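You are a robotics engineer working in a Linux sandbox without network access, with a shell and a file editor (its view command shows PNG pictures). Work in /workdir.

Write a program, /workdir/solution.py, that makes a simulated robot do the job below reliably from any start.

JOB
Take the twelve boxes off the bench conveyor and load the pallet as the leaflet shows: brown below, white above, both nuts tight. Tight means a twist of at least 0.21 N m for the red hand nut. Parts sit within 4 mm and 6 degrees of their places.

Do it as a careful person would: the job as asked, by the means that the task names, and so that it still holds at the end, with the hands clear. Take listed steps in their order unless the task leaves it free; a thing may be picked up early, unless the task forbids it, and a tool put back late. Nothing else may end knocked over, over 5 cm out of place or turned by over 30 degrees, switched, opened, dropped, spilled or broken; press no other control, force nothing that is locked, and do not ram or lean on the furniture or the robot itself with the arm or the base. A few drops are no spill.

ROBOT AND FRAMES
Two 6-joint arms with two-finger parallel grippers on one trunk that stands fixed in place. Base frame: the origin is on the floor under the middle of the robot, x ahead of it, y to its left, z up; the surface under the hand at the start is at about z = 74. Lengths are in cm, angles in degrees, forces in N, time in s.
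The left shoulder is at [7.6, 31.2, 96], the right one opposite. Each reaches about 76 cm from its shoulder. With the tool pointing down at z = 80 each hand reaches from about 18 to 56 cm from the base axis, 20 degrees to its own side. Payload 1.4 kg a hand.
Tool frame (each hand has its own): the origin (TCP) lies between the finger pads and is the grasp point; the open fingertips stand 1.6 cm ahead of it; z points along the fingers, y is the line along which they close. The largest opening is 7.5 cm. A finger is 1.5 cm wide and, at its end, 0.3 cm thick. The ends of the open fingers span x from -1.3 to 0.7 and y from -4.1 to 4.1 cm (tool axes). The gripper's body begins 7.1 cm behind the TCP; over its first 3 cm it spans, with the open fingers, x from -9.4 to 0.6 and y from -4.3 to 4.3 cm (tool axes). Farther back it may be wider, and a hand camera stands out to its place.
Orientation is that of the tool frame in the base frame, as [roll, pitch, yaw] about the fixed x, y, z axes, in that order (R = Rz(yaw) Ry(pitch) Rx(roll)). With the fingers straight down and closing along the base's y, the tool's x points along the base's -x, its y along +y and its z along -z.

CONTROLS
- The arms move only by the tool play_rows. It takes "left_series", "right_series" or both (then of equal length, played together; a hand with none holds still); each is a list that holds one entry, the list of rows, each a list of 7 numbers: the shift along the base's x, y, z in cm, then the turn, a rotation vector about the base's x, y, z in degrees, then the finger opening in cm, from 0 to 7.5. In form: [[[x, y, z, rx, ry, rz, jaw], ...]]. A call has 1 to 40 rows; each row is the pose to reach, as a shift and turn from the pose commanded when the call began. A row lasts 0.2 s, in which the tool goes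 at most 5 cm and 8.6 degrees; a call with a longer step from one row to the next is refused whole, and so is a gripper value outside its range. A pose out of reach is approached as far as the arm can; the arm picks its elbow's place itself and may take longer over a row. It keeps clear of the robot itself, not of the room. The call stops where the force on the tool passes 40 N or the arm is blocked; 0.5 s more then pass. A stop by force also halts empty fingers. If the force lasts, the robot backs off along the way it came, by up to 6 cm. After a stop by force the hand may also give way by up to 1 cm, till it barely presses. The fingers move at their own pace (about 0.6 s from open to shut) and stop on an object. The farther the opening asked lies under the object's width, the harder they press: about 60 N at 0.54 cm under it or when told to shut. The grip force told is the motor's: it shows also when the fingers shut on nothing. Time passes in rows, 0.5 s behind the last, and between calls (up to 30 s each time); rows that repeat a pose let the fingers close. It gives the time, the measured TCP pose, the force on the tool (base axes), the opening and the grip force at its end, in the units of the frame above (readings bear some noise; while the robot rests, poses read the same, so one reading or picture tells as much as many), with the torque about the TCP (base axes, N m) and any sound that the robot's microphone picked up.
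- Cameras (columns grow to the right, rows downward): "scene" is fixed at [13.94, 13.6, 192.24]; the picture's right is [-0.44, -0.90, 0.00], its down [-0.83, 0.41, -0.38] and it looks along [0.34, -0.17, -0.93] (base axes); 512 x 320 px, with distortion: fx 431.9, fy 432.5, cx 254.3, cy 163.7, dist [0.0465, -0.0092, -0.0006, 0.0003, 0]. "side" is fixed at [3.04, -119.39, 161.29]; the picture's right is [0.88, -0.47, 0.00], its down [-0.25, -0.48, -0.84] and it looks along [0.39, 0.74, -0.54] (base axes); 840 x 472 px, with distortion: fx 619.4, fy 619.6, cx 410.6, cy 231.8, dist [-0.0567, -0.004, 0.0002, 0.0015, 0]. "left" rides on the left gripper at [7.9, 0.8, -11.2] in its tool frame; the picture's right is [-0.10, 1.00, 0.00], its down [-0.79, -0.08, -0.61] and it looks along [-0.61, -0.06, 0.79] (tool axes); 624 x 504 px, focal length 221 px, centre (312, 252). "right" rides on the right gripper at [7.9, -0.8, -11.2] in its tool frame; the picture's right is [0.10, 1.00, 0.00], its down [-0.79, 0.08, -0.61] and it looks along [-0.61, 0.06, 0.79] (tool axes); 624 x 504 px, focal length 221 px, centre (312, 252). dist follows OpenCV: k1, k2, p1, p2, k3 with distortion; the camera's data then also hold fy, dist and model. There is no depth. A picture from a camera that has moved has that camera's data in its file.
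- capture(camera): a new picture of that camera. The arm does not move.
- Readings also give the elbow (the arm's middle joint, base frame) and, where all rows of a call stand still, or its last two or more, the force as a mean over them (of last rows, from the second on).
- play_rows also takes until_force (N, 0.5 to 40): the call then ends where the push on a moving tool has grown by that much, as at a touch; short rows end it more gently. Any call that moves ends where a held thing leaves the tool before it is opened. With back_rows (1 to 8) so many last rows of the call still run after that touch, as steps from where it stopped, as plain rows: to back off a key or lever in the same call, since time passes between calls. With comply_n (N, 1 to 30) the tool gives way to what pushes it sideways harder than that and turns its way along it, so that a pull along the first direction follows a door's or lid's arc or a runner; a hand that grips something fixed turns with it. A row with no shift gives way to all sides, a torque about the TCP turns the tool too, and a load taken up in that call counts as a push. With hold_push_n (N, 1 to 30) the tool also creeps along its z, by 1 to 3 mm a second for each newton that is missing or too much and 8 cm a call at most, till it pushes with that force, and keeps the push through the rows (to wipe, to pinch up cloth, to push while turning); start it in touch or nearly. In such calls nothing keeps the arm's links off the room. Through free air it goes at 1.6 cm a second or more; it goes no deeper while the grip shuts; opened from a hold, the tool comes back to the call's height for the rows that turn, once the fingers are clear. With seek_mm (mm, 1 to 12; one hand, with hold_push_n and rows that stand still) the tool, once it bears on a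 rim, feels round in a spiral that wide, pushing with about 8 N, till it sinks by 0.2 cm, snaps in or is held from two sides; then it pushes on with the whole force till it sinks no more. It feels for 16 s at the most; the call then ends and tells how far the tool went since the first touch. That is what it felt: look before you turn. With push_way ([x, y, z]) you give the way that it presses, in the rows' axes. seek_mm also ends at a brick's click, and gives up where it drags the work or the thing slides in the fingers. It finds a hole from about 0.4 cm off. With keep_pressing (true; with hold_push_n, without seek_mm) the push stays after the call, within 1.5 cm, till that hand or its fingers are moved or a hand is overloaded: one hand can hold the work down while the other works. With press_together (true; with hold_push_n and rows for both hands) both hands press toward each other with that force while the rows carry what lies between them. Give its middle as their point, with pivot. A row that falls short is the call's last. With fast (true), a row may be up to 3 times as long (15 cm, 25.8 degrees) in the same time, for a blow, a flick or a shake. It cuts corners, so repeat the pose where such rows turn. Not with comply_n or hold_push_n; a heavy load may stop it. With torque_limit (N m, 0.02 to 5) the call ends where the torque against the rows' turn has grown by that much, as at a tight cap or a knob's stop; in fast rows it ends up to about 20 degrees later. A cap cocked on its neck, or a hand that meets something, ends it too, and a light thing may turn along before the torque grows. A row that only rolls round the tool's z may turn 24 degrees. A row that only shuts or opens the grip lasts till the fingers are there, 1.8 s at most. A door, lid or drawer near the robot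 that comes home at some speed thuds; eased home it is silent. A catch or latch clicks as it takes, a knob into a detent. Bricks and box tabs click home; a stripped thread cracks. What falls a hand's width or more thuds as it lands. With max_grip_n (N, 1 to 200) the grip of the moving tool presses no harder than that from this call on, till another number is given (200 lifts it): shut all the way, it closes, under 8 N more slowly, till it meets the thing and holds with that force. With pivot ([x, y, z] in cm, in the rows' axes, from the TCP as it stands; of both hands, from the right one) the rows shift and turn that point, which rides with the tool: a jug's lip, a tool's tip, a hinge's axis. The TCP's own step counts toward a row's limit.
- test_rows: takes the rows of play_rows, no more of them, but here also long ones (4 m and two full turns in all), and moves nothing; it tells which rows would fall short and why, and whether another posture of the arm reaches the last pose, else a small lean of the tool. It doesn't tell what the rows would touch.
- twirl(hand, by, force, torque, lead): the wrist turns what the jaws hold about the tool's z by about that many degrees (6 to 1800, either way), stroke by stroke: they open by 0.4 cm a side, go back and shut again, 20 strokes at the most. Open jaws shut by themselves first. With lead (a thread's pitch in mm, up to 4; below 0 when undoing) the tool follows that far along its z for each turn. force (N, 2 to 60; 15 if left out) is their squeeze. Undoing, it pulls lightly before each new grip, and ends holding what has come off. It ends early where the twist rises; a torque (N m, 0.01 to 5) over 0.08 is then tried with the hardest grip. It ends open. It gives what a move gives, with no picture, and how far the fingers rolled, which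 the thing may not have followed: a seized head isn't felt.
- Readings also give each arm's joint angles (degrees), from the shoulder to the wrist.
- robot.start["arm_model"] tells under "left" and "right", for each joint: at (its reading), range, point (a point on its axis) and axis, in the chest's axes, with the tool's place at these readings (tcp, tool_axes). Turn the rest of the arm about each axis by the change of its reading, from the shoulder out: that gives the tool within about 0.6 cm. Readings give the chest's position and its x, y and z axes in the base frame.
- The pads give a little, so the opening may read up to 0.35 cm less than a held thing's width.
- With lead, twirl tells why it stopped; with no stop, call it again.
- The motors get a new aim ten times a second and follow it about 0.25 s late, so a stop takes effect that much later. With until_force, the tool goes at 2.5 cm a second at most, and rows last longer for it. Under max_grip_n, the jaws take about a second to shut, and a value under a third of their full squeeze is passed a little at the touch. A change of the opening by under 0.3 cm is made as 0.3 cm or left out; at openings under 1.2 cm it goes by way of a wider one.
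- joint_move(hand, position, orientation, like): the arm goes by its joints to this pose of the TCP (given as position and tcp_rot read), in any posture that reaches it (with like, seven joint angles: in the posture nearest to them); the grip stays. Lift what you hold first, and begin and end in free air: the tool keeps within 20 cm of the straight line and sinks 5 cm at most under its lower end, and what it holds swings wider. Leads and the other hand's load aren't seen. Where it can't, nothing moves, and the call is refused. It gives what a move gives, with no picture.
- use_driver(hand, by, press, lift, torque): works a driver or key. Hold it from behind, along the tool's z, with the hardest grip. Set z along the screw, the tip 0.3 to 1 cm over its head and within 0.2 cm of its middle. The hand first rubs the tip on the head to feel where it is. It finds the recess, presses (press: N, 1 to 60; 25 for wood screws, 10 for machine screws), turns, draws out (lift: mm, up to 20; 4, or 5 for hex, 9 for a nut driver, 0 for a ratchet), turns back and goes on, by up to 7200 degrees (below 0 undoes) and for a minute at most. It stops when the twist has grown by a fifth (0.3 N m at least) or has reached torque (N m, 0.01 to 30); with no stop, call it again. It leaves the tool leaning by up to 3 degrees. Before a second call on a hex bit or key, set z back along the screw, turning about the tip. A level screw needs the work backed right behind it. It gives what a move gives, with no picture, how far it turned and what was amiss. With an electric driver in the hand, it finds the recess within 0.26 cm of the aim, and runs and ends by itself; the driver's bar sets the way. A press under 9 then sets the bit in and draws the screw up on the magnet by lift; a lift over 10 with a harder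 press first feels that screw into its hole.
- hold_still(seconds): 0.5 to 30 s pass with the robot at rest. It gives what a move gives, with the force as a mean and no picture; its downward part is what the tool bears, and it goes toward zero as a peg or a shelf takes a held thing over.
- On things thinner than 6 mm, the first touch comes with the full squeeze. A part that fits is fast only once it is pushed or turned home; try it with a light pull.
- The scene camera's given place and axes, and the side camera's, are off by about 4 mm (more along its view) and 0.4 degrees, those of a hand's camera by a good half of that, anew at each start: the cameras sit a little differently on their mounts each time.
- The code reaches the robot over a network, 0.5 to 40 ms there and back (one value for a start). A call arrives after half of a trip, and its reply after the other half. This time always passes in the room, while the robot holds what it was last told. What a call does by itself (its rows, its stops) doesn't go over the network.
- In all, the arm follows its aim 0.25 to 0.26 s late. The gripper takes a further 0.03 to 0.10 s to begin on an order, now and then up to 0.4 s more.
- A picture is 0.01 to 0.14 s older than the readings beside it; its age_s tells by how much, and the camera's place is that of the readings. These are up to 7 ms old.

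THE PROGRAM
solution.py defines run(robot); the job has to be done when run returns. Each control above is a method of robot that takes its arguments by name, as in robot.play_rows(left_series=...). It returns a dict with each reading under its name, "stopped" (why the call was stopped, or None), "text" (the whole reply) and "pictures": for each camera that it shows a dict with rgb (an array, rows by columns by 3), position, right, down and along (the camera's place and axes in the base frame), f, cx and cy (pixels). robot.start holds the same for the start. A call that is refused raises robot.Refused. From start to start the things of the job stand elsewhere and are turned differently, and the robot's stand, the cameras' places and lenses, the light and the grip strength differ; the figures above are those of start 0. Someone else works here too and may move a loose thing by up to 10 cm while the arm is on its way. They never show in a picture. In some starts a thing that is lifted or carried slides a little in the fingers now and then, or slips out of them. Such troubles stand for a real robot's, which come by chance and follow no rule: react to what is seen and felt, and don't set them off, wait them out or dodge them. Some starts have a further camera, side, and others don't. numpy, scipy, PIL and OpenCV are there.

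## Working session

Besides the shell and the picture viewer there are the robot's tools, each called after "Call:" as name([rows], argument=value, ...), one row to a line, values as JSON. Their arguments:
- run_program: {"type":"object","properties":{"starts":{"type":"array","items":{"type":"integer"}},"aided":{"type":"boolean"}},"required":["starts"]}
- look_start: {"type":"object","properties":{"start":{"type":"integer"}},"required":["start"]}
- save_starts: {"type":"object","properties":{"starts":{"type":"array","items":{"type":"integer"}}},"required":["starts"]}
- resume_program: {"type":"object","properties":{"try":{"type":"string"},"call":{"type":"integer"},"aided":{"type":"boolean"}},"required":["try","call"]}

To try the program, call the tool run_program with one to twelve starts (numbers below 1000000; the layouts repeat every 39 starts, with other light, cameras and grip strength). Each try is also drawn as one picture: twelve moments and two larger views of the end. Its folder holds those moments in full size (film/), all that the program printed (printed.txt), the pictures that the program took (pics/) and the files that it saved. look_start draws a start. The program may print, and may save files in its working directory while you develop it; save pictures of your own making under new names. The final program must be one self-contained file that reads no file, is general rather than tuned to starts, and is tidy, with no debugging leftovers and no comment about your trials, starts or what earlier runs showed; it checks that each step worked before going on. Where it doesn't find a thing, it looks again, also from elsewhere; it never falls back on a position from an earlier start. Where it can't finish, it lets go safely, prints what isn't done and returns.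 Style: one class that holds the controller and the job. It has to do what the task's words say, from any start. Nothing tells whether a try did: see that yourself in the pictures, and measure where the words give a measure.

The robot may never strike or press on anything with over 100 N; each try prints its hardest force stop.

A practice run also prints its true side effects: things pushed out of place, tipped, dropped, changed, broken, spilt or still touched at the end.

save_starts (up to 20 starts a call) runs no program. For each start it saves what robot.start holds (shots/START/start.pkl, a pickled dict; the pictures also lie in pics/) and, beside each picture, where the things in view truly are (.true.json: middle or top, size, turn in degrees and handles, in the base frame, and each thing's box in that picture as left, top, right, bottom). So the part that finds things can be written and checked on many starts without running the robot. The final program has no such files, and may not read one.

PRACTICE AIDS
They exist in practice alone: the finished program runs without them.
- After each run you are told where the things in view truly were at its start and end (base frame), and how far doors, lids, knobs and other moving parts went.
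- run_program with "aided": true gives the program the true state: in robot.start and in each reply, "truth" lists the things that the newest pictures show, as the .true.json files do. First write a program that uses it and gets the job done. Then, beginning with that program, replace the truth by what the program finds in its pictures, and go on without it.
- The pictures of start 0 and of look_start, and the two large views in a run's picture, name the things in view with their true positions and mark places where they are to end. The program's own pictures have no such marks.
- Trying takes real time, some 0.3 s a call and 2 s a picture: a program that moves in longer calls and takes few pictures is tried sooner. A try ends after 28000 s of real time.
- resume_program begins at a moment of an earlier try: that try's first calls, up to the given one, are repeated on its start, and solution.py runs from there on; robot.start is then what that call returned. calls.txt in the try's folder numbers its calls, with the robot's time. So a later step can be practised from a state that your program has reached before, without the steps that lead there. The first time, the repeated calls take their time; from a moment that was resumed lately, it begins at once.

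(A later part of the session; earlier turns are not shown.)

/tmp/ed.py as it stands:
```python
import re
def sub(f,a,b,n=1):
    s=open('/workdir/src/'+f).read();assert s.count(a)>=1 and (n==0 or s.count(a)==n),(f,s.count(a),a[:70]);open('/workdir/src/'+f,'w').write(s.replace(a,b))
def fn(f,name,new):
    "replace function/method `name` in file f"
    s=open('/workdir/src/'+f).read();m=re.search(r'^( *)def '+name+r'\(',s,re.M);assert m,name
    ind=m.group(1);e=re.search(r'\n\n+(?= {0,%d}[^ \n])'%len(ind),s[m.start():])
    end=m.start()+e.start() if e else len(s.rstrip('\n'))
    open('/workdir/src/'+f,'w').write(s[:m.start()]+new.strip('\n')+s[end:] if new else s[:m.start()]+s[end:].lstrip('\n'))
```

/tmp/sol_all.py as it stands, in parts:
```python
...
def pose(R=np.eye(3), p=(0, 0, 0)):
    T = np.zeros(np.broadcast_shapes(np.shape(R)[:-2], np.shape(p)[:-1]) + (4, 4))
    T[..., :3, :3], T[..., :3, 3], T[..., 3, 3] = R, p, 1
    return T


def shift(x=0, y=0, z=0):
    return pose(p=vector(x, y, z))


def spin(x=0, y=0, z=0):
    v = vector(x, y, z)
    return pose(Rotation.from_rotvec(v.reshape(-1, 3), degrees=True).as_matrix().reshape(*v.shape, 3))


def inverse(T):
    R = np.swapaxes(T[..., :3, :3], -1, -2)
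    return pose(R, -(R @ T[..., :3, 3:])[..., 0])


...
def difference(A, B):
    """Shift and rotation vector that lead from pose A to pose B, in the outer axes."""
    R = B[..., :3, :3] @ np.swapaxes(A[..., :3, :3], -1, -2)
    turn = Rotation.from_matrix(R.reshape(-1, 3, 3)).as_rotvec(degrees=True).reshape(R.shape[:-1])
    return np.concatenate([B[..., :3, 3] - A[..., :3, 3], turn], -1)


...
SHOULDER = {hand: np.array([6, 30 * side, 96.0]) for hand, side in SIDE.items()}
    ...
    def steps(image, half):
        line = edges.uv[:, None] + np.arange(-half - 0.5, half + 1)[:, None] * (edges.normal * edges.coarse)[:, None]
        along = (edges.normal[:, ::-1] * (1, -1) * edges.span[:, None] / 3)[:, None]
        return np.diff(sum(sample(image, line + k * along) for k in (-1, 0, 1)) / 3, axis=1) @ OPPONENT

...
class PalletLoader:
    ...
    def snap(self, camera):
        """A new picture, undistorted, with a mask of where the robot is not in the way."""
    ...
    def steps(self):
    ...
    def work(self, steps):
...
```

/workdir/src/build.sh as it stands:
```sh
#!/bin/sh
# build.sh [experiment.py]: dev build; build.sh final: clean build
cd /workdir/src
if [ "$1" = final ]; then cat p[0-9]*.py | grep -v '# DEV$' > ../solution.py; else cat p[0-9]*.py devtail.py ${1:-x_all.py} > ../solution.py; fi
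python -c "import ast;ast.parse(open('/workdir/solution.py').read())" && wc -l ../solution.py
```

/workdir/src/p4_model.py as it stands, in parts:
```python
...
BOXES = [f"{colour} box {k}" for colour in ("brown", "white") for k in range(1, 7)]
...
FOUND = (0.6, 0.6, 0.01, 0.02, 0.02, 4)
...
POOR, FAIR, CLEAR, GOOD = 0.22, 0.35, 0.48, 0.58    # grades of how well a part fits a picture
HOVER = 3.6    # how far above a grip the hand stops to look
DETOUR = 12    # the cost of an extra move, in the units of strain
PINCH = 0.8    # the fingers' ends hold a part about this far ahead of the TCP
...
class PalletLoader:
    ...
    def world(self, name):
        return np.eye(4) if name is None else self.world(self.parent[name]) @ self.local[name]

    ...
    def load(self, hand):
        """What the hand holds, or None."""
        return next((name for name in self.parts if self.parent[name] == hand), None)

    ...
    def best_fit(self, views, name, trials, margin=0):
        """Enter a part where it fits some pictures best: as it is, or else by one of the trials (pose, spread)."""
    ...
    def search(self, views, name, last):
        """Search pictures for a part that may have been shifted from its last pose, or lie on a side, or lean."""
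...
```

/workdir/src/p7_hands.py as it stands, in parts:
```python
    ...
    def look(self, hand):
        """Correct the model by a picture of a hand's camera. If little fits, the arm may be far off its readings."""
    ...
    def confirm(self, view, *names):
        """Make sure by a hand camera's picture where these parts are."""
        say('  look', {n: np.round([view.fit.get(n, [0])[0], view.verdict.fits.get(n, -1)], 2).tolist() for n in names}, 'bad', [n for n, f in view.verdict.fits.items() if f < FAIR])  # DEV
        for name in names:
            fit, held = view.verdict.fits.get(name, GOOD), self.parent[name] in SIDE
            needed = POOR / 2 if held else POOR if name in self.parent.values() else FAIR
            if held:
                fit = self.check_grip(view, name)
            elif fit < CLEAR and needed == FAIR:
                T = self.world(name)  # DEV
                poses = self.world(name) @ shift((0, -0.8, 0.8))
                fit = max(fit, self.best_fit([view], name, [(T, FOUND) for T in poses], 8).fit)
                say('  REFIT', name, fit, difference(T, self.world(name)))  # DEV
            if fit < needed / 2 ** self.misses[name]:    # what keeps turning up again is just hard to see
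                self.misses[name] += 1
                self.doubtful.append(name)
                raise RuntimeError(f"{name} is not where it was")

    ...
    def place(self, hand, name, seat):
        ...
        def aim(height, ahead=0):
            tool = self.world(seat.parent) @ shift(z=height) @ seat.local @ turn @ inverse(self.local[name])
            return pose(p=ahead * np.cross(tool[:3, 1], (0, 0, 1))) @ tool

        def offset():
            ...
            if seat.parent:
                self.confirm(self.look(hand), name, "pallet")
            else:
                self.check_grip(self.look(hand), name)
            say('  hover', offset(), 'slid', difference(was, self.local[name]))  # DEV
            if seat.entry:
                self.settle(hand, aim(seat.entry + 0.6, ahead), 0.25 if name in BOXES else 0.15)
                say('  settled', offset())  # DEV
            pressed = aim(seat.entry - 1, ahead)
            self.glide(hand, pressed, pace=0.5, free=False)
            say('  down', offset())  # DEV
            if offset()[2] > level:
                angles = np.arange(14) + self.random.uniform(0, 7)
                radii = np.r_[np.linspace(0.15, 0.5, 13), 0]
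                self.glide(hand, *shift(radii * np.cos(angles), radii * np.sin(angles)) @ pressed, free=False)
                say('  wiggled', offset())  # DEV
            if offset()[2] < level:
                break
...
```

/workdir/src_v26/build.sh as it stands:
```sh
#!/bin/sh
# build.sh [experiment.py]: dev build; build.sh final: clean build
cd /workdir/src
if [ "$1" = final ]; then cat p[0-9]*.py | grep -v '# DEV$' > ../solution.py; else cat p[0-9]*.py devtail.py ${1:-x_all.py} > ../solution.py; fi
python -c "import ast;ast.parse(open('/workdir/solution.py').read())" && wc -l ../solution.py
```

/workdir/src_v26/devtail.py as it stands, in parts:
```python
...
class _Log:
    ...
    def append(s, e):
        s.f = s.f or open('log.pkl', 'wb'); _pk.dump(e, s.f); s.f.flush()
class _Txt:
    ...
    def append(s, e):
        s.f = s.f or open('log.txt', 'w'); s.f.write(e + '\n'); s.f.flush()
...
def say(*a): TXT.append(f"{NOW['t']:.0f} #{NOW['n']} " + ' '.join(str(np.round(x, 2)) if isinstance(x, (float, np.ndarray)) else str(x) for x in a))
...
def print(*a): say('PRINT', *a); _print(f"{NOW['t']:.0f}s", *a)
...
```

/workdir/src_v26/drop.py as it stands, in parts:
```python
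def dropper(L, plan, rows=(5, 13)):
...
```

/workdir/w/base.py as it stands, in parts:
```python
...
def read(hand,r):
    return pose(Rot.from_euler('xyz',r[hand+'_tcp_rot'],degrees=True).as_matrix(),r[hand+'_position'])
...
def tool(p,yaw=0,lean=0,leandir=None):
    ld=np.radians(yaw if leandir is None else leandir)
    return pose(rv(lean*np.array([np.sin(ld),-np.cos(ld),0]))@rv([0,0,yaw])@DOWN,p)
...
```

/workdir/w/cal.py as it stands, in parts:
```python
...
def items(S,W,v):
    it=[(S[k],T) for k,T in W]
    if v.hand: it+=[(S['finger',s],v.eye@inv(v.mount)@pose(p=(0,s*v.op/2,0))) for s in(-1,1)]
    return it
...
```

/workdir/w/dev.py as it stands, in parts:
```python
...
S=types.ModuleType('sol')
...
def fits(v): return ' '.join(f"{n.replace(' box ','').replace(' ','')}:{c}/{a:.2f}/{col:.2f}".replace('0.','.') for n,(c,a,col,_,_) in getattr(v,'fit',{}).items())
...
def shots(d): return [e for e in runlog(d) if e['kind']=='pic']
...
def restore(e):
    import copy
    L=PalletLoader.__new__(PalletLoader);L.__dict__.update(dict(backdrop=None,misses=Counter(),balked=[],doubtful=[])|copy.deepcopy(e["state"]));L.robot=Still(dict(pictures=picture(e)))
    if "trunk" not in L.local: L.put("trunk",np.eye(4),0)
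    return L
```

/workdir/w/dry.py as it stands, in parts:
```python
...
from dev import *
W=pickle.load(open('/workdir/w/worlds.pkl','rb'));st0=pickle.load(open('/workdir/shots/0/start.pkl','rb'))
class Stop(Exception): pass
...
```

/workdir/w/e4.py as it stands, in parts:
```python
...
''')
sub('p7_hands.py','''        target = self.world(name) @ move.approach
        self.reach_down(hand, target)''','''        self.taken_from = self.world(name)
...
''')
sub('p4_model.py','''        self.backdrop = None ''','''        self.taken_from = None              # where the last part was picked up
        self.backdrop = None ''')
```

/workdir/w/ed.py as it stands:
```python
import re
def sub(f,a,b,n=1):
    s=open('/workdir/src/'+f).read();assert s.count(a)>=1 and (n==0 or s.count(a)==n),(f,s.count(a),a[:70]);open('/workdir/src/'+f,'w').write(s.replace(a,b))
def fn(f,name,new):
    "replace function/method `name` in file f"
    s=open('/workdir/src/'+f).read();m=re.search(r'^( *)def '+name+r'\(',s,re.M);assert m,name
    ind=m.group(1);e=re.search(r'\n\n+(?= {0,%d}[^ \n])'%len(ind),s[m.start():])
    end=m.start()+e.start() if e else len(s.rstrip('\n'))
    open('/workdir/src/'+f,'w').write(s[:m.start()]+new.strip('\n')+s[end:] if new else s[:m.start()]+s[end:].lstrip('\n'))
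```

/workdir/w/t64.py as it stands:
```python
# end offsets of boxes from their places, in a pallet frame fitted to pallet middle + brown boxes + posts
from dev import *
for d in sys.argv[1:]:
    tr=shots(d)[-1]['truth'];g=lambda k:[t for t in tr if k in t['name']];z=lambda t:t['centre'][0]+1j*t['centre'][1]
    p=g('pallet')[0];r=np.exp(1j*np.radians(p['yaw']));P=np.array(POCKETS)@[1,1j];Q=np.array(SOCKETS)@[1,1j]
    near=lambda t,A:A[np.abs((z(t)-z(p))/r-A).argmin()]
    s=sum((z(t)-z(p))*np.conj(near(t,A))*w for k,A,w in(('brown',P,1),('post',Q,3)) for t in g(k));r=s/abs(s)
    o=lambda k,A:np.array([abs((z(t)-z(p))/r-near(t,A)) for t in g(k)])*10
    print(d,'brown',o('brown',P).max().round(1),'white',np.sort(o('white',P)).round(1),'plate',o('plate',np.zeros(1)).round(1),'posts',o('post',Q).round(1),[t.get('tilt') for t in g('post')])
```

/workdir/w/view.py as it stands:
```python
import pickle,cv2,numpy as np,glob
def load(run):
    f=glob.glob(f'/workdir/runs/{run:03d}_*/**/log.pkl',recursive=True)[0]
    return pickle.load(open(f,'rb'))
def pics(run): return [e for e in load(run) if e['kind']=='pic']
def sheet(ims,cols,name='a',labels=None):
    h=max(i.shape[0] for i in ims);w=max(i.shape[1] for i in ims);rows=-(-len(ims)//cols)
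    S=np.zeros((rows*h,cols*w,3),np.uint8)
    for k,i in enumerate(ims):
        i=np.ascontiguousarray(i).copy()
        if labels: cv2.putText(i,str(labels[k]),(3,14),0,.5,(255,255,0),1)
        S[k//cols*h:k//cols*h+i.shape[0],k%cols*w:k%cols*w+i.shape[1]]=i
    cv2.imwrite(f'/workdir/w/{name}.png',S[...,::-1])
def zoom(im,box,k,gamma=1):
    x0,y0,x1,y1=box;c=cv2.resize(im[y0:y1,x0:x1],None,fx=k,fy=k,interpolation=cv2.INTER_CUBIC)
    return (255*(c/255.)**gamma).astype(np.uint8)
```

```bash
cat /tmp/a.txt /tmp/b.txt; env | grep -i thread
```

```text
028_start41 111 brown box 3 [ 0.  -0.8] 2 fit 0.34 err [ 0.13 -0.97]
028_start41 148 brown box 6 [-0.1  1.2] 0 fit 0.34 err [-0.17  1.18]
028_start41 163 brown box 2 [0.7 1.2] 1 fit 0.12 err [1.73 1.23]
028_start41 195 brown box 5 [ 1.4 -1.8] -3 fit 0.07 err [-0.11 -1.11]
028_start41 249 brown box 4 [ 0.6 -0.7] 4 fit 0.27 err [ 0.52 -0.71]
028_start41 354 white box 1 [-1.2  0.6] -9 fit 0.33 err [-0.1   0.49]
028_start41 415 white box 6 [-0.1  1.3] -3 fit 0.32 err [0.12 1.23]
028_start50 69 brown box 3 [-2.3  0.6] 3 fit 0.01 err [-1.69  0.08]
028_start50 124 brown box 2 [-1.3 -0.7] 2 fit 0.07 err [ 0.18 -1.07]
028_start50 154 brown box 6 [1.7 0.9] -4 fit 0.08 err [0.12 1.1 ]
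028_start50 154 brown box 6 [0.8 0.9] 0 fit 0.12 err [0.06 1.09]
028_start50 239 white box 1 [-2.4 -0.3] -3 fit 0.19 err [-3.28 -0.02]
028_start53 232 brown box 3 [-1.1 -0.3] -5 fit 0.49 err [-0.33 -0.36]
028_start53 272 white box 5 [0.6 0.5] 3 fit 0.3 err [-0.14  1.06]
028_start53 370 white box 6 [1.  1.1] 0 fit 0.16 err [0.09 1.05]
028_start77 233 brown box 2 [2.6 1. ] 1 fit 0.26 err [2.62 0.98]
028_start77 411 white box 6 [ 1.2 -0.7] 0 fit 0.09 err [ 0.03 -0.96]
028_start77 441 white box 1 [ 1.1 -2.5] 2 fit 0.24 err [ 0.08 -2.61]
028_start77 472 white box 4 [-1.9  0.9] 8 fit 0.11 err [-0.23  0.85]
028_start77 490 white box 4 [ 1.5 -0.5] 2 fit 0.38 err [ 0.38 -0.27]
Counter({'alarm': 81, 'ok': 27, 'MISS': 20})
028_start68 127 brown box 4 [ 1.6 -1.2] 2 fit 0.17 err [ 0.13 -1.03]
028_start68 159 white box 4 [ 0.9 -0.8] 4 fit 0.0 err [-0.07 -1.32]
028_start68 191 brown box 6 [-2.8  0. ] -2 fit 0.11 err [-3.48  0.04]
028_start68 276 white box 1 [0.5 1. ] -1 fit 0.24 err [0.44 1.  ]
028_start42 111 brown box 5 [0.4 0.6] -3 fit 0.22 err [0.41 0.57]
028_start42 111 brown box 5 [-0.6  1.7] -6 fit 0.04 err [0.25 2.39]
028_start42 143 white box 3 [2.4 1. ] -4 fit 0.24 err [1.1  1.44]
028_start42 157 brown box 4 [ 0.8 -2.7] -1 fit 0.17 err [-0.34 -2.59]
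028_start42 173 white box 1 [-1.  -0.9] 0 fit 0.19 err [ 0.04 -0.44]
028_start42 229 white box 3 [ 0.6 -0.5] 3 fit 0.57 err [ 0.4 -0.2]
028_start42 246 white box 1 [1.1 0.9] 0 fit 0.14 err [0.21 1.08]
028_start42 298 white box 5 [-1.5 -1.6] -1 fit 0.27 err [ 0.18 -1.21]
028_start58 121 brown box 4 [ 0.4 -0.8] -4 fit 0.21 err [ 0.02 -1.01]
028_start58 212 white box 3 [-0.7 -1.4] 5 fit 0.06 err [-0.09 -1.01]
028_start58 333 white box 2 [0.5 1. ] -3 fit 0.16 err [-0.16  1.04]
028_start58 333 white box 2 [-2.7  0.7] -1 fit 0.14 err [-2.51  0.03]
028_start58 396 white box 4 [-0.8 -0.1] 0 fit 0.53 err [-0.44  0.01]
028_start90 91 brown box 3 [0.1 1.9] 1 fit 0.36 err [0.09 2.32]
028_start90 107 brown box 1 [ 0.4 -0.9] 5 fit 0.11 err [-0.02 -1.07]
028_start90 142 brown box 5 [-1.4 -1.6] -4 fit 0.15 err [-0.12 -1.21]
028_start90 177 white box 4 [-1.1  1.1] -7 fit 0.18 err [0.   1.02]
028_start90 321 white box 2 [0.9 2.8] 5 fit 0.09 err [-0.4   2.45]
Counter({'alarm': 72, 'ok': 28, 'MISS': 22})
```

```bash
cd /workdir/w; cat > t67a.py <<'E'
from dev import *
import re
out=[]
for d in sys.argv[1:]:
    txt=open(f'../runs/{d}/log.txt').read().split('\n');m=None;cases=[]
    for l in txt:
        if k:=re.search(r'MOVE (\w+) (.*?) \[',l): m=k.groups()
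        elif m and '  look {' in l:
            f=float(re.search(r'\[.*?, (.*?)\]',l).group(1));cases.append((int(l.split()[1][1:]),*m,f));m=None
    sh={e['n']:e for e in shots(d)}
    out+=[(d,*c,sh[c[0]]) for c in cases]
pickle.dump(out,open('hovers.pkl','wb'));print(len(out))
E
python t67a.py $(cd ../runs; ls -d 028_*); ls -la hovers.pkl
cat > t67.py <<'E'
# hover looks with the model of the target displaced: found / alarm / silent miss
import os;os.environ['OMP_NUM_THREADS']=os.environ['OPENBLAS_NUM_THREADS']='1'
from dev import *
cv2.setNumThreads(1)
said=[];S.say=lambda *a:said.append(a)
part=int(sys.argv[1]);kinds=sys.argv[2].split(',');rng=np.random.default_rng(part);res=[];t=time.time()
for d,n,hand,name,f0,e in [c for c in pickle.load(open('hovers.pkl','rb')) if c[4]>.5 and c[3].split()[0] in kinds][part%2::2]:
    L=restore(e);L.look(hand);true=L.world(name)
    for _ in range(int(sys.argv[3])):
        L=restore(e);r=rng.uniform(.7,3.2);a=rng.uniform(0,6.3);dv=(r*np.cos(a),r*np.sin(a));yaw=rng.normal(0,4);said.clear()
        L.local[name]=L.local[name]@shift(*dv)@spin(z=yaw)
        try: v=L.look(hand);f=v.verdict.fits.get(name,-1);L.confirm(v,name);er=(inverse(true)@L.world(name))[:2,3];o='ok' if norm(er)<.4 else 'MISS'
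        except RuntimeError: o='alarm'
        res.append(o)
        if o=='MISS': print(d,n,name,np.round(dv,1),round(yaw),'fit',round(f,2),[round(a[2],2) for a in said if 'REFIT' in a[0]],'of',f0,'err',er)
print(Counter(res),time.time()-t)
E
python - <<'E'
import sys;sys.path.insert(0,'/workdir/w')
from ed import *
sub('p7_hands.py','''                poses = self.world(name) @ shift((0, -0.8, 0.8))
                fit = max(fit, self.best_fit([view], name, [(T, FOUND) for T in poses], 8).fit)
                say('  REFIT', name, fit, difference(T, self.world(name)))  # DEV
''','''                poses = self.world(name) @ shift(*np.transpose(NEAR_MISSES))
                refit = self.best_fit([view], name, [(T, FOUND) for T in poses], 8).fit
                say('  REFIT', name, refit, difference(T, self.world(name)))  # DEV
                fit = refit if refit > CLEAR else fit
''')
sub('p4_model.py','''HOVER = 3.6 ''','''# Shifts by which a part can be off and still fit fairly, as when a box's tape passes for its edge.
NEAR_MISSES = [(0, 0), (-1, 0), (1, 0), (0, -1.1), (0, 1.1), (0, -2.5), (0, 2.5)]
HOVER = 3.6 ''')
E
(python t67.py 0 brown,white 1 > /tmp/a.txt &  python t67.py 1 brown,white 1 > /tmp/b.txt; wait); cat /tmp/a.txt /tmp/b.txt
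```

```text
273
-rw-r--r-- 1 agent agent 226572538 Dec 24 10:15 hovers.pkl
028_start58 212 white box 3 [2.8 0.2] -3 fit 0.38 [np.float64(0.42)] of 0.54 err [2.92 0.07]
028_start58 333 white box 2 [2.7 1. ] 0 fit 0.31 [np.float64(0.49)] of 0.63 err [ 2.71 -0.04]
Counter({'ok': 46, 'alarm': 30, 'MISS': 2}) 306.5653579235077
028_start46 354 white box 5 [-1.1  0.1] -1 fit 0.52 [] of 0.64 err [-0.46  0.02]
028_start90 177 white box 4 [1.7 2.5] 0 fit 0.46 [np.float64(0.43)] of 0.6 err [1.94 0.11]
Counter({'ok': 55, 'alarm': 20, 'MISS': 2}) 291.0590589046478
```

```bash
cd /workdir/w; python t64.py $(cd ../runs; ls -d 028_*); python t65.py $(cd ../runs; ls -d 028_*); python - <<'E'
from dev import *
for t in shots('028_start41')[-1]['truth']: print({k:v for k,v in t.items() if k!='box'})
E
```

```text
028_start41 brown 1.7 white [1.3 2.4 2.8 2.8 3.5 3.6] plate [1.4] posts [0.9 1. ] [0, 0]
028_start42 brown 1.3 white [0.3 1.2 1.9 2.7 2.8 3.4] plate [1.] posts [0.6 0.7] [0, 0]
028_start46 brown 2.1 white [1.8 2.1 2.5 2.6 3.3 3.7] plate [1.4] posts [0.5 0.2] [0, 0]
028_start50 brown 2.1 white [0.9 1.4 2.1 2.1 2.1 2.4] plate [1.] posts [0.5 0.6] [0, 0]
028_start53 brown 2.2 white [1.3 1.8 2.  2.4 2.5 2.9] plate [1.4] posts [1.1 1. ] [0, 0]
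028_start56 brown 2.8 white [0.6 0.7 1.5 1.5 1.6 2.8] plate [0.] posts [0.7 0.5] [0, 0]
028_start58 brown 2.2 white [1.  1.2 1.6 1.7 2.2 2.6] plate [1.] posts [0.5 0.9] [0, 0]
028_start68 brown 3.0 white [1.9 2.  2.3 2.5 2.7 3.1] plate [1.] posts [0.1 0.7] [0, 0]
028_start77 brown 2.5 white [0.3 0.9 1.5 2.8 2.8 3.5] plate [0.] posts [0.2 0.3] [0, 0]
028_start90 brown 1.4 white [0.3 1.3 1.4 2.4 2.7 2.9] plate [2.] posts [0.4 0.6] [0, 0]
028_start41 plate model [ 1.16 -1.01  0.16] loaded [ 1. -1.] end [ 1. -1.]
028_start42 plate model [ 0.53 -0.16 -0.42] loaded [0. 0.] end [-1.  0.]
028_start46 plate model [-0.53 -0.59  0.38] loaded [-1.  0.] end [ 1. -1.]
028_start50 plate model [ 0.38  0.55 -0.03] loaded [0. 1.] end [0. 1.]
028_start53 plate model [-1.15 -1.47  0.01] loaded [-2. -1.] end [-1. -1.]
028_start56 plate model [-1.04 -0.91 -0.08] loaded [-2. -1.] end [0. 0.]
028_start58 plate model [ 0.94 -0.23  0.04] loaded [ 0. -1.] end [1. 0.]
028_start68 plate model [ 0.98 -0.41  0.04] loaded [ 1. -1.] end [1. 0.]
028_start77 plate model [ 0.56 -0.76 -0.12] loaded [ 1. -1.] end [0. 0.]
028_start90 plate model [1.57 1.19 0.03] loaded [2. 1.] end [0. 2.]
brown left down 31 [ 1.1 -0.9  0.7] [0.9 0.9 1.6]
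brown left settled 31 [-0.   0.6 11.1] [1.  0.8 1.4]
brown left sits True 28 [ 0.2 -1.1 -0.4] [0.8 0.9 0.2]
brown mean end 10 [ 0.5 -0.2] [0.3 0.4]
brown mean loaded 10 [ 0.5 -0.4] [0.4 0.5]
brown model 60 [ 0.6 -0.3] [0.8 0.9]
brown right down 35 [1.2 0.3 1.1] [0.9 1.1 1.9]
brown right settled 35 [ 0.1 -0.2 11.4] [1.  0.9 1.4]
brown right sits True 32 [ 0.9  0.5 -0.5] [0.7 0.8 0.3]
lid right down 10 [ 0.2  0.2 12. ] [0.5 0.6 0.7]
lid right settled 10 [ 0.2 -0.3 25.7] [0.8 0.6 1. ]
lid right sits True 10 [-0.2  0.1  0.9] [0.7 0.9 0.4]
plate mean end 10 [ 0.2 -0. ] [0.7 0.9]
plate mean loaded 10 [ 0.  -0.4] [1.3 0.8]
plate right down 14 [ 1.1 -0.  73.1] [1.8 1.  5.3]
plate right settled 14 [ 0.4 -0.  86. ] [1.5 0.6 1.2]
plate right sits True 10 [-0.3 -0.2  0.7] [0.8 0.6 0.2]
white left down 37 [ 1.4 -1.2  1.6] [1.3 1.8 2.8]
white left settled 37 [ 0.2  0.3 11.3] [1.  1.6 1.7]
white left sits True 28 [ 0.3 -1.1 -0.6] [0.7 1.  0.3]
white mean end 10 [ 0.6 -0.5] [1.1 1.2]
white mean loaded 10 [ 0.6 -0.8] [1.1 1. ]
white model 60 [ 0.6 -0.2] [0.8 0.9]
white right down 36 [1.1 0.5 0.6] [0.6 1.2 1.7]
white right settled 36 [ 0.4 -0.1 11.6] [1.1 0.8 1.5]
white right sits True 32 [ 0.8  0.2 -0.6] [0.7 1.  0.3]
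white/pallet model 60 [ 1.  -0.6] [1.1 1.2]
{'name': 'transit pallet', 'centre': [57.8, -15.6, 81.8], 'size': [28.4, 16.4, 15.6], 'yaw': -90.0, 'tilt': 0, 'foot_top_z': [74.0, 89.5]}
{'name': 'brown coupon box', 'centre': [57.8, -9.6, 78.9], 'size': [10.0, 3.6, 5.4], 'yaw': -91.0, 'tilt': 0, 'foot_top_z': [76.2, 81.6]}
{'name': 'white coupon box', 'centre': [58.0, -21.8, 84.7], 'size': [10.0, 3.6, 5.4], 'yaw': -90.0, 'tilt': 0, 'foot_top_z': [82.0, 87.4]}
{'name': 'white coupon box', 'centre': [52.3, -9.5, 84.7], 'size': [10.0, 3.6, 5.4], 'yaw': -90.0, 'tilt': 0, 'foot_top_z': [82.0, 87.4]}
{'name': 'brown coupon box', 'centre': [57.9, -21.8, 78.9], 'size': [10.0, 3.6, 5.4], 'yaw': 90.0, 'tilt': 0, 'foot_top_z': [76.2, 81.6]}
{'name': 'white coupon box', 'centre': [63.6, -9.7, 84.7], 'size': [10.0, 3.6, 5.4], 'yaw': 90.0, 'tilt': 0, 'foot_top_z': [82.0, 87.4]}
{'name': 'brown coupon box', 'centre': [52.3, -21.7, 78.9], 'size': [10.0, 3.6, 5.4], 'yaw': 90.0, 'tilt': 0, 'foot_top_z': [76.2, 81.6]}
{'name': 'white coupon box', 'centre': [63.7, -21.7, 84.7], 'size': [10.0, 3.6, 5.4], 'yaw': -90.0, 'tilt': 0, 'foot_top_z': [82.0, 87.4]}
{'name': 'brown coupon box', 'centre': [63.5, -9.4, 78.9], 'size': [10.0, 3.6, 5.4], 'yaw': -90.0, 'tilt': 0, 'foot_top_z': [76.2, 81.6]}
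{'name': 'brown coupon box', 'centre': [63.4, -21.9, 78.9], 'size': [10.0, 3.6, 5.4], 'yaw': -90.0, 'tilt': 0, 'foot_top_z': [76.2, 81.6]}
{'name': 'white coupon box', 'centre': [57.9, -9.7, 84.7], 'size': [10.0, 3.6, 5.4], 'yaw': -90.0, 'tilt': 0, 'foot_top_z': [82.0, 87.4]}
{'name': 'brown coupon box', 'centre': [52.3, -9.5, 78.9], 'size': [10.0, 3.6, 5.4], 'yaw': -90.0, 'tilt': 0, 'foot_top_z': [76.2, 81.6]}
{'name': 'white coupon box', 'centre': [52.4, -22.0, 84.7], 'size': [10.0, 3.6, 5.4], 'yaw': 90.0, 'tilt': 0, 'foot_top_z': [82.0, 87.4]}
{'name': 'layer plate', 'centre': [57.9, -15.7, 83.4], 'size': [23.4, 16.0, 3.6], 'yaw': -90.0, 'tilt': 0, 'foot_top_z': [81.6, 85.2]}
{'name': 'corner post', 'centre': [51.3, -2.7, 81.9], 'size': [1.6, 1.6, 11.3], 'yaw': -90.0, 'tilt': 0, 'foot_top_z': [76.2, 87.5]}
{'name': 'corner post', 'centre': [64.5, -2.8, 81.8], 'size': [1.6, 1.6, 11.3], 'yaw': -90.0, 'tilt': 0, 'foot_top_z': [76.2, 87.5]}
```

```bash
cd /workdir/w; python - <<'E'
from ed import *
sub('p7_hands.py','''            pressed = aim(seat.entry - 1, ahead)
''','''            outward = (self.world(hand)[:3, 3] - SHOULDER[hand]) * (1, 1, 0)
            pressed = pose(p=-CREEP * (name in BOXES) * outward / norm(outward)) @ aim(seat.entry - 1, ahead)
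''')
sub('p4_model.py','''DETOUR = 12 ''','''CREEP = 0.12    # how far a box strays outward as the soft arm sets it down
DETOUR = 12 ''')
E
awk '{n=substr($2,2)+0} n>=308 && n<=362' ../runs/028_start90/log.txt | cut -c1-170; awk '{n=substr($2,2)+0} n>=195 && n<=240' ../runs/028_start68/log.txt | cut -c1-170
```

```text
593 #308   closed 3.56 29.3
595 #310   lifted 3.56 in hand [-0.04  0.01 -0.02  0.18 -0.07  0.07] trim [ 0.03 -0.08 -1.36  0.89 -0.09  0.08]
595 #310   place 2.82 [  0.   0.   0.   0.   0. 180.] 4.86
599 #312   look {'white box 6': [120.0, 0.67], 'pallet': [656.0, 0.49]} bad ['nut 1']
599 #312   hover [-0.    0.35  2.16  2.06  0.26  0.52] slid [ 0.31  0.02  0.16 -0.23  2.1  -0.07]
601 #314   settled [-0.07  0.18  0.91  0.24  0.21  0.07]
602 #315   down [ 0.06 -0.03  0.04 -0.09 -0.37  0.  ]
605 #319   look {'white box 6': [153.0, 0.68]} bad ['brown box 5']
605 #319   sits True [-0.03 -0.11 -0.03 -0.51 -0.18 -0.03]
605 #319 MOVE left white box 2 [37.39 29.31] -> plate [6.17 0.  ] cost 17.42 grip [-2.91  0.    5.11] [ 0.64  0.   -0.77] pitch 0.0 open 5.8
610 #321   look {'white box 2': [146.0, 0.7]} bad []
612 #322   at grip [ 0.13 -0.02  0.28 -0.22  0.08 -0.12]
615 #325   closed 3.56 29.0
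617 #327   lifted 3.56 in hand [-0.12 -0.02  0.01  0.36 -0.28 -0.06] trim [ 0.12 -0.02 -0.16  0.21 -0.21  0.09]
617 #327   place 9.2 [0.   0.   0.13 4.   0.   0.  ] 4.86
623 #329   look {'white box 2': [68.0, 0.39], 'pallet': [127.0, 0.54]} bad []
623 #329   REGRIP white box 2 0.5 [-0.05 -0.05 -0.36  0.52  3.73 -0.01]
623 #329   hover [-0.42  0.62  2.09  5.08  1.59  0.28] slid [ 0.1  -0.04 -0.48  0.45  4.18  0.12]
630 #330   settled [-0.02  0.1   1.17 -0.14 -0.47  0.28]
632 #331   down [ 0.11 -0.17  0.61 -0.51 -0.92 -0.04]
635 #332   wiggled [ 0.17 -0.13  0.65 -1.21 -0.81 -0.2 ]
636 #334   look {'white box 2': [43.0, 0.49], 'pallet': [125.0, 0.58]} bad []
636 #334   hover [-0.3   0.26  1.03  0.11  0.37  0.02] slid [-0.    0.01 -0.04 -0.19 -0.02 -0.06]
638 #335   settled [ 0.04  0.1   1.24  0.15  0.17 -0.18]
639 #336   down [ 0.16 -0.06  0.56 -0.4  -0.14  0.07]
642 #337   wiggled [ 0.22 -0.11  0.61 -1.36 -0.41  0.15]
643 #339   look {'white box 2': [54.0, 0.46], 'pallet': [124.0, 0.58]} bad []
643 #339   hover [ 0.22  0.14  1.62  0.04 -0.71 -0.05] slid [ 0.06  0.01 -0.04 -0.05  0.37  0.06]
651 #341   settled [ 0.25 -0.36  1.05  0.04 -0.32 -0.22]
652 #342   down [ 0.29 -0.3   0.58 -0.56 -0.34  0.56]
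655 #343   wiggled [ 0.12 -0.71  0.68 -0.93 -0.5  -0.01]
656 #345   look {'white box 2': [43.0, 0.48], 'pallet': [126.0, 0.59]} bad []
656 #345   hover [-0.33 -0.12  1.15 -0.13  0.11 -0.18] slid [ 0.02  0.01 -0.01 -0.11  0.02 -0.07]
657 #346   settled [0.06 0.34 1.14 0.06 0.11 0.16]
659 #347   down [ 0.11 -0.    0.71 -0.71 -0.23 -0.05]
662 #348   wiggled [ 0.14  0.07  0.54 -0.4  -0.43 -0.11]
663 #350   look {'white box 2': [52.0, 0.42], 'pallet': [123.0, 0.59]} bad []
663 #350   hover [ 0.2  -0.1   1.52  0.61  0.48  0.36] slid [-0.14 -0.01  0.1   0.1   0.45 -0.24]
670 #351   settled [-0.03  0.13  0.96  0.26 -0.06  0.24]
671 #352   down [ 0.13 -0.11  0.61 -0.6  -0.41 -0.01]
674 #353   wiggled [ 0.23 -0.41  0.76 -1.08 -0.64  0.19]
675 #355   look {'white box 2': [42.0, 0.48], 'pallet': [119.0, 0.58]} bad []
675 #355   hover [-0.18  0.02  1.11 -0.06  0.12 -0.15] slid [ 0.07 -0.01 -0.06  0.14 -0.09 -0.1 ]
682 #357   settled [ 0.13 -0.57  1.22  0.04  0.05 -0.25]
684 #358   down [ 0.7  -1.03  1.01 -1.37 -1.51 -0.  ]
687 #359   wiggled [ 0.7  -1.1   0.99 -1.95 -2.1  -0.23]
688 #361   look {'white box 2': [38.0, 0.5], 'pallet': [116.0, 0.61]} bad []
688 #361   hover [-0.23  0.05  0.71  0.31  0.36  0.09] slid [ 0.07 -0.01 -0.05  0.04  0.03 -0.07]
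690 #362   settled [ 0.09  0.41  1.2   0.05 -0.33 -0.06]
356 #195   lifted 3.56 in hand [-0.03  0.02  0.04 -0.02  0.36  0.15] trim [ 0.05 -0.15 -0.85  0.13  0.    0.05]
356 #195   place 2.64 [0. 0. 0. 0. 0. 0.] 4.86
362 #197   look {'brown box 6': [124.0, 0.59], 'pallet': [897.0, 0.59]} bad []
362 #197   hover [ 0.39 -0.34  2.21 -0.62 -0.39 -0.46] slid [ 0.04 -0.01 -0.07  0.01  0.12 -0.02]
364 #198   settled [ 0.15 -0.01  1.22 -0.02 -0.17  0.08]
365 #199   down [ 0.14 -0.   -0.04 -0.08 -0.08  0.06]
368 #203   look {'brown box 6': [153.0, 0.74]} bad []
368 #203   sits True [ 0.04 -0.09 -0.01  0.32 -0.14  0.11]
373 #205   look {'brown box 1': [97.0, 0.58], 'brown box 2': [211.0, 0.74], 'brown box 3': [150.0, 0.64], 'brown box 4': [168.0, 0.57], 'brown box 5': [109.0, 0.62], 'bro
373 #205 DONE load the brown boxes
373 #205 MOVE right plate [ 37.6  -45.26] -> pallet [0. 0.] cost 5.25 grip [ 0.   -0.22  3.27] [ 0.    0.28 -0.96] pitch 0.0 open 3.3
376 #207   look {'plate': [2423.0, 0.66]} bad []
379 #208   at grip [-0.02 -0.1  -0.01 -0.23 -0.08  0.16]
381 #210   closed 1.17 52.8
382 #212   lifted 1.17 in hand [ 0.08  0.02 -0.02 -0.18  0.47  0.14] trim [-0.02 -0.16 -0.31 -0.35  0.07  0.02]
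382 #212   place 0.49 [  0.   0.   0.   0.   0. 180.] 3.37
387 #214   look {'plate': [2586.0, 0.65], 'pallet': [575.0, 0.56]} bad []
387 #214   hover [-0.05  0.19  9.39 -0.    0.45  0.27] slid [ 0.    0.01  0.01  0.05  0.02 -0.01]
390 #218   settled [ 0.09 -0.03  8.51  0.29  0.04 -0.06]
392 #219   down [ 0.28  0.15  8.01  0.29 -0.44  0.01]
395 #220   wiggled [ 0.28  0.02  8.09  0.58 -1.05  0.05]
396 #222   look {'plate': [2595.0, 0.65], 'pallet': [633.0, 0.55]} bad []
396 #222   hover [-0.12  0.08  8.33 -0.16  1.07 -0.09] slid [ 0.03 -0.   -0.02  0.24  0.65 -0.09]
398 #223   settled [ 0.08  0.04  8.66  0.   -0.19  0.16]
399 #224   down [ 0.3   0.04  8.02  0.11 -0.48  0.03]
403 #225   wiggled [ 0.19  0.12  8.13  1.06 -0.89 -0.04]
404 #227   look {'plate': [2596.0, 0.65], 'pallet': [477.0, 0.52]} bad []
404 #227   hover [ 0.21 -0.07  8.86  0.24 -0.44 -0.28] slid [ 0.   -0.    0.   -0.    0.07 -0.03]
405 #228   settled [ 0.43 -0.05  8.68  0.01  0.15  0.13]
406 #229   down [ 0.55 -0.2   8.16  0.23 -1.24 -0.06]
410 #230   wiggled [ 0.48 -0.05  8.14  0.5  -1.06  0.04]
411 #232   look {'plate': [2592.0, 0.65], 'pallet': [599.0, 0.55]} bad []
411 #232   hover [-0.09 -0.12  8.44  0.11  0.56 -0.36] slid [ 0.01 -0.   -0.   -0.    0.14 -0.02]
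412 #233   settled [-0.29  0.05  8.8  -0.07 -0.31 -0.08]
414 #234   down [-0.12  0.02  7.12  0.06 -0.49 -0.08]
416 #235   home [ 0.09 -0.06  5.03  0.16 -3.28 -0.06]
419 #239   look {'plate': [2000.0, 0.65]} bad []
419 #239   sits True [ 0.02 -0.04  0.09  0.21  0.18 -0.2 ]
```

```bash
cd /workdir/w; cat rq.py; awk '{n=substr($2,2)+0} n>=362 && n<=380' ../runs/028_start90/log.txt | cut -c1-170; python rq.py 028_start90:329 028_start90:334 028_start90:345 028_start90:361; cat > t68.py <<'E'
import sys,re,glob,collections,numpy as np
R=collections.defaultdict(list)
for d in sorted(sum([glob.glob(f'/workdir/runs/{a}_*') for a in sys.argv[1:]],[])):
    L=open(d+'/log.txt').read().split('\n')
    for i,l in enumerate(L):
        if k:=re.search(r'MOVE (\w+) (\w+).*-> (\w+)',l): m=k.groups();first=True
        if (k:=re.search(r'settled \[(.*?)\]',l)) and (j:=re.search(r'down \[(.*?)\]',L[i+1])) and first:
            first=False;a,b=(np.array(x.group(1).split(),float)[:2]*10 for x in(k,j))
            R[m[1],m[0],'direct' if 'wiggled' not in L[i+2] else 'wiggle' if 'pallet' not in L[i+3] else 'again'].append(np.r_[a,b])
for k in sorted(R): print(k,len(R[k]),np.mean(R[k],0).round(1),np.std(R[k],0).round(1))
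E
python t68.py 026 027 028
```

```text
# rq.py RUN:n ... replay pictures of several runs
from dev import *
S.say=lambda *a:0
ims=[];lab=[]
for a in sys.argv[1:]:
    d,n=a.split(':');e=[e for e in shots(d) if e['n']<=int(n)][-1]
    L=restore(e);v=L.snap(e['cam']);r=L.track(v);print(a,e['cam'],fits(v)[:230]);ims.append(overlay(v,1));lab.append(a)
sheet(ims,3 if len(ims)>4 else 2,labels=lab)
690 #362   settled [ 0.09  0.41  1.2   0.05 -0.33 -0.06]
691 #363   down [-0.    0.21  0.49 -0.94 -0.24 -0.2 ]
694 #367   look {'white box 2': [89.0, 0.71]} bad []
694 #367   sits True [ 0.1  -0.04 -0.03 -0.23 -0.51 -0.03]
694 #367 MOVE left white box 3 [43.41 28.74] -> plate [-6.17 -5.61] cost 4.1 grip [-0.22  0.    4.47] [ 0.28  0.   -0.96] pitch 0.0 open 5.8
702 #369   look {'white box 3': [171.0, 0.49]} bad []
704 #370   at grip [ 0.17 -0.04  0.21 -0.25 -0.58  0.01]
705 #371   closed 3.59 27.9
706 #373   lifted 3.56 in hand [-0.11  0.04  0.02 -0.46 -0.81  0.09] trim [ 0.06 -0.25 -0.24  0.16  0.14 -0.05]
706 #373   place 2.99 [0. 0. 0. 0. 0. 0.] 4.86
713 #375   look {'white box 3': [152.0, 0.66], 'pallet': [641.0, 0.44]} bad ['plate']
713 #375   hover [ 0.1   0.57  1.95  0.74 -0.33  0.11] slid [ 0.04  0.01 -0.05 -0.14  0.07  0.14]
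715 #376   settled [0.19 0.14 1.29 0.18 0.12 0.25]
716 #377   down [ 0.05 -0.11  0.02 -0.26 -0.5  -0.04]
028_start90:329 left plate:584/.49/.81 white4:268/.56/.94 white6:210/.71/1.00 rack:142/.50/.47 post3:131/.67/.82 pallet:127/.33/1.00 white1:119/.50/.86 post4:99/.63/.75 white2:68/.39/.88 nut1:33/.69/.64 nut2:31/.65/.76 lid:11/.60/.97
028_start90:334 left plate:358/.64/.83 white4:253/.59/.95 white6:251/.73/1.00 pallet:125/.15/1.00 post4:105/.62/.75 post3:102/.60/.86 white1:89/.48/.88 white2:43/.49/.86 nut2:34/.70/.66 nut1:32/.70/.59 rack:26/.54/.10
028_start90:345 left plate:352/.65/.82 white6:252/.76/1.00 white4:248/.55/.94 pallet:126/.24/1.00 post4:107/.64/.74 post3:99/.57/.87 white1:97/.55/.86 white2:43/.48/.85 nut1:36/.69/.54 nut2:34/.69/.73 rack:22/.67/.12
028_start90:361 left plate:316/.70/.83 white6:265/.71/1.00 white4:242/.64/.94 pallet:116/.21/1.00 post4:105/.60/.75 post3:96/.56/.88 white1:89/.49/.88 white2:38/.50/.86 nut1:35/.69/.57 nut2:33/.70/.62 rack:15/.60/.20
('brown', 'left', 'again') 5 [ 0.8  0.8  2.5 -1.4] [1.1 0.7 1.4 1.5]
('brown', 'left', 'direct') 57 [-0.1  0.5  1.1 -1. ] [1.  0.7 0.8 0.9]
('brown', 'left', 'wiggle') 11 [-0.1  1.1  1.8 -1.7] [0.6 0.6 1.1 1.1]
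('brown', 'right', 'again') 7 [ 0.7 -0.4  2.1  0.8] [1.2 0.3 1.7 1.3]
('brown', 'right', 'direct') 80 [ 0.2 -0.   0.8  0.4] [1.2 0.9 0.7 0.8]
('brown', 'right', 'wiggle') 9 [-0.4 -1.   0.9 -0.1] [1.  0.9 1.3 1.1]
('lid', 'right', 'direct') 18 [-0.  -0.2  0.4  0.1] [0.8 0.6 0.5 0.7]
('nut', 'left', 'direct') 2 [-0.6  0.6  0.2 -0.2] [0.1 0.2 0.4 0.1]
('nut', 'left', 'wiggle') 2 [-0.6  0.4  0.4 -1.1] [0.2 0.8 0.1 0.2]
('nut', 'right', 'again') 3 [-0.3  0.5  3.3  1.9] [0.7 0.5 0.3 1.8]
('nut', 'right', 'direct') 25 [-0.  -0.   0.5 -0. ] [0.7 0.6 0.5 0.6]
('nut', 'right', 'wiggle') 4 [ 0.4 -0.2  1.   1. ] [0.4 0.4 0.4 0.1]
('plate', 'right', 'again') 8 [ 0.4 -0.2  2.1  0.8] [0.5 0.6 0.8 0.7]
('plate', 'right', 'direct') 19 [-0.  -0.1  0.2 -0.4] [0.6 0.7 0.8 0.6]
('post', 'left', 'again') 3 [ 0.4 -0.5  2.2 -1.7] [0.7 0.4 0.6 0.5]
('post', 'left', 'direct') 22 [ 0.  -0.   0.1  0.5] [0.7 0.6 0.4 0.7]
('post', 'left', 'wiggle') 5 [ 0.2  0.2  0.6 -0.6] [0.9 0.9 0.8 1. ]
('post', 'right', 'again') 4 [-0.4 -0.1  3.1  0.4] [0.8 0.3 1.7 0.9]
('post', 'right', 'direct') 41 [ 0.2 -0.1  0.3 -0.1] [1.  0.6 0.7 0.9]
('post', 'right', 'wiggle') 4 [-0.8 -0.1  1.   1. ] [0.3 0.3 0.7 0.4]
('white', 'left', 'again') 7 [ 0.2  0.9  1.5 -1.8] [0.6 0.7 0.7 0.8]
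('white', 'left', 'direct') 54 [ 0.2  0.5  1.3 -0.9] [1.1 0.8 0.9 0.7]
('white', 'left', 'wiggle') 8 [-0.5  0.6  1.1 -1.6] [1.  1.  0.6 1. ]
('white', 'right', 'again') 5 [0.8 0.1 2.3 0.7] [0.8 0.4 1.7 0.8]
('white', 'right', 'direct') 73 [ 0.3 -0.1  1.   0.2] [1.1 0.7 0.7 0.9]
('white', 'right', 'wiggle') 7 [-0.8 -0.4  0.5  0.4] [0.8 0.4 1.2 0.7]
```

View /workdir/w/a.png

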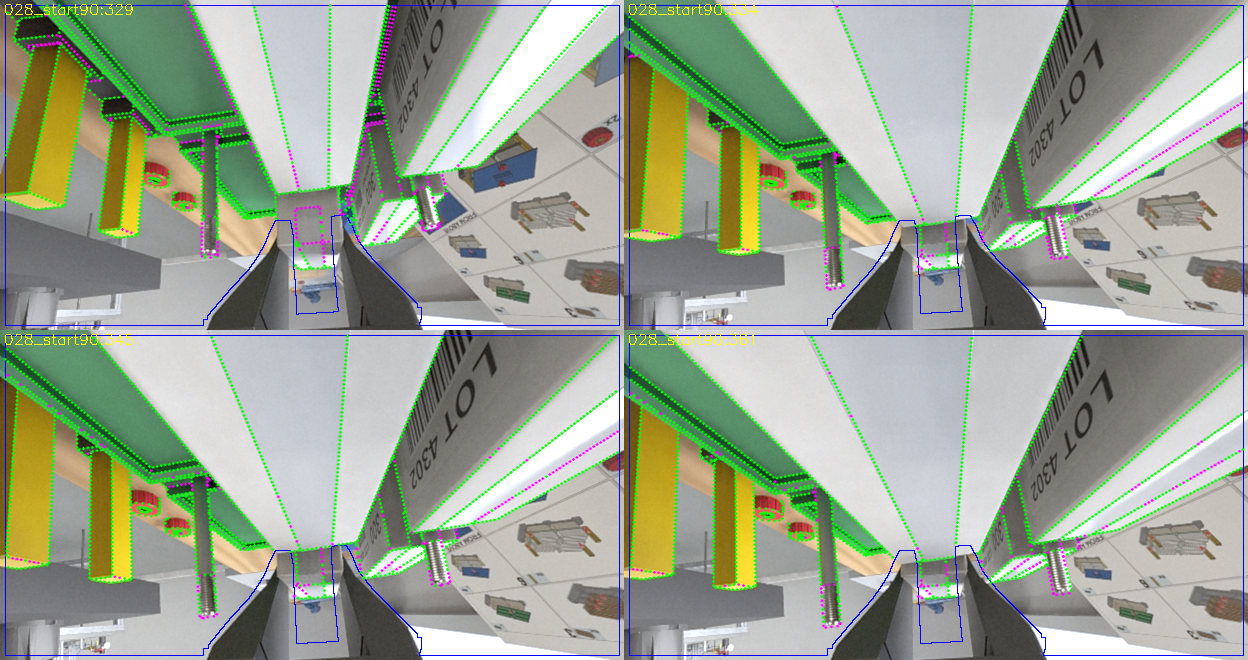

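```bash
cd /workdir/w; python - <<'E'
from ed import *
sub('p7_hands.py','''            outward = (self.world(hand)[:3, 3] - SHOULDER[hand]) * (1, 1, 0)
            pressed = pose(p=-CREEP * (name in BOXES) * outward / norm(outward)) @ aim(seat.entry - 1, ahead)
''','''            pressed = aim(seat.entry - 1, ahead)
''')
sub('p7_hands.py','''            return pose(p=ahead * np.cross(tool[:3, 1], (0, 0, 1))) @ tool
''','''            outward = (tool[:3, 3] - SHOULDER[hand]) * (1, 1, 0)
            return pose(p=ahead * np.cross(tool[:3, 1], (0, 0, 1)) - CREEP * outward / norm(outward)) @ tool
''')
sub('p4_model.py','''CREEP = 0.12    # how far a box strays outward as the soft arm sets it down
''','''CREEP = 0.08    # how far a part strays outward as the soft arm sets it down
''')
E
cd ../src; cat drop.py x5.py; ./build.sh final; awk 'length>120 {print FILENAME": "FNR": "length}' ../solution.py; python - <<'E'
import re,collections
s=open('/workdir/solution.py').read()
c=collections.Counter(re.findall(r'[A-Za-z_]\w*',s))
import ast
t=ast.parse(s)
names=[n.name for n in ast.walk(t) if isinstance(n,ast.FunctionDef)]+[n.id for n in ast.walk(t) if isinstance(n,ast.Name) and isinstance(n.ctx,ast.Store)]+[n.attr for n in ast.walk(t) if isinstance(n,ast.Attribute) and isinstance(n.ctx,ast.Store)]
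print([n for n in set(names) if c[n]<2])
for f in ast.walk(t):
    if isinstance(f,ast.FunctionDef):
        st={n.id for n in ast.walk(f) if isinstance(n,ast.Name) and isinstance(n.ctx,ast.Store)}|{a.arg for a in f.args.args};ld={n.id for n in ast.walk(f) if isinstance(n,ast.Name) and isinstance(n.ctx,ast.Load)}
        if st-ld-{'_'}: print(f.name,st-ld)
E
```

```text
def dropper(L, plan, rows=(5, 13)):
    "practice only: let go of parts in mid-carry. plan: kind -> (probability, most)"
    rng = np.random.default_rng(int(abs(sum(L.robot.start['left_position'])) * 100)); done = Counter(); spy = L.robot; real = spy.play_rows; seen = set()
    def play_rows(**kw):
        hand = 'left' if 'left_series' in kw else 'right'; name = L.load(hand); S = np.array(kw[hand + '_series'][0])
        if not name or name in seen or norm(S[-1, :3]) < 12: return real(**kw)
        seen.add(name); p, most = plan.get(kind_of(name), (0, 0))
        if done[kind_of(name)] >= most or rng.random() > p: return real(**kw)
        done[kind_of(name)] += 1; r = min(len(S), int(rng.integers(*rows))); S = S[:r]; S[-2:, 6] = min(7.5, L.opening[hand] + 1.5)
        reply = real(**{hand + '_series': [S.tolist()]}); say('DROP', name, r, reply[hand + '_position'])
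        at = pose(Rotation.from_euler('xyz', reply[hand + '_tcp_rot'], degrees=True).as_matrix(), reply[hand + '_position'])
        row = np.r_[difference(moved(L.command[hand], S[-1, :6]), at), 0].tolist()
        return dict(real(**{hand + '_series': [[row] * 6]}), stopped='dropped for practice')
    spy.play_rows = play_rows
def dropper(L, plan, rows=(5, 13)):
    "practice only: let go of parts in mid-carry. plan: kind -> (probability, most)"
    rng = np.random.default_rng(int(abs(sum(L.robot.start['left_position'])) * 100)); done = Counter(); spy = L.robot; real = spy.play_rows; seen = set()
    def play_rows(**kw):
        hand = 'left' if 'left_series' in kw else 'right'; name = L.load(hand); S = np.array(kw[hand + '_series'][0])
        if not name or name in seen or norm(S[-1, :3]) < 12: return real(**kw)
        seen.add(name); p, most = plan.get(kind_of(name), (0, 0))
        if done[kind_of(name)] >= most or rng.random() > p: return real(**kw)
        done[kind_of(name)] += 1; r = min(len(S), int(rng.integers(*rows))); S = S[:r]; S[-2:, 6] = min(7.5, L.opening[hand] + 1.5)
        reply = real(**{hand + '_series': [S.tolist()]}); say('DROP', name, r, reply[hand + '_position'])
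        at = pose(Rotation.from_euler('xyz', reply[hand + '_tcp_rot'], degrees=True).as_matrix(), reply[hand + '_position'])
        row = np.r_[difference(moved(L.command[hand], S[-1, :6]), at), 0].tolist()
        return dict(real(**{hand + '_series': [[row] * 6]}), stopped='dropped for practice')
    spy.play_rows = play_rows
def job(L):
    dropper(L, dict(brown=(.5, 2), white=(.5, 2)))
    L.work(L.steps()[:5] + L.steps()[-1:]); L.snap('scene')
1895 ../solution.py
../solution.py: 1029: 121
['__init__']
grips {'self'}
```

```bash
cd /workdir/src; (cat drop.py; cat <<'E'
def job(L):
    dropper(L, dict(post=(.4, 2), lid=(.7, 1), nut=(.6, 1)), rows=(4, 11))
    s = L.steps(); L.work(s[:2] + s[5:8] + s[-1:]); L.snap('scene')
E
) > x6.py; ./build.sh x6.py
```

```text
1990 ../solution.py
```

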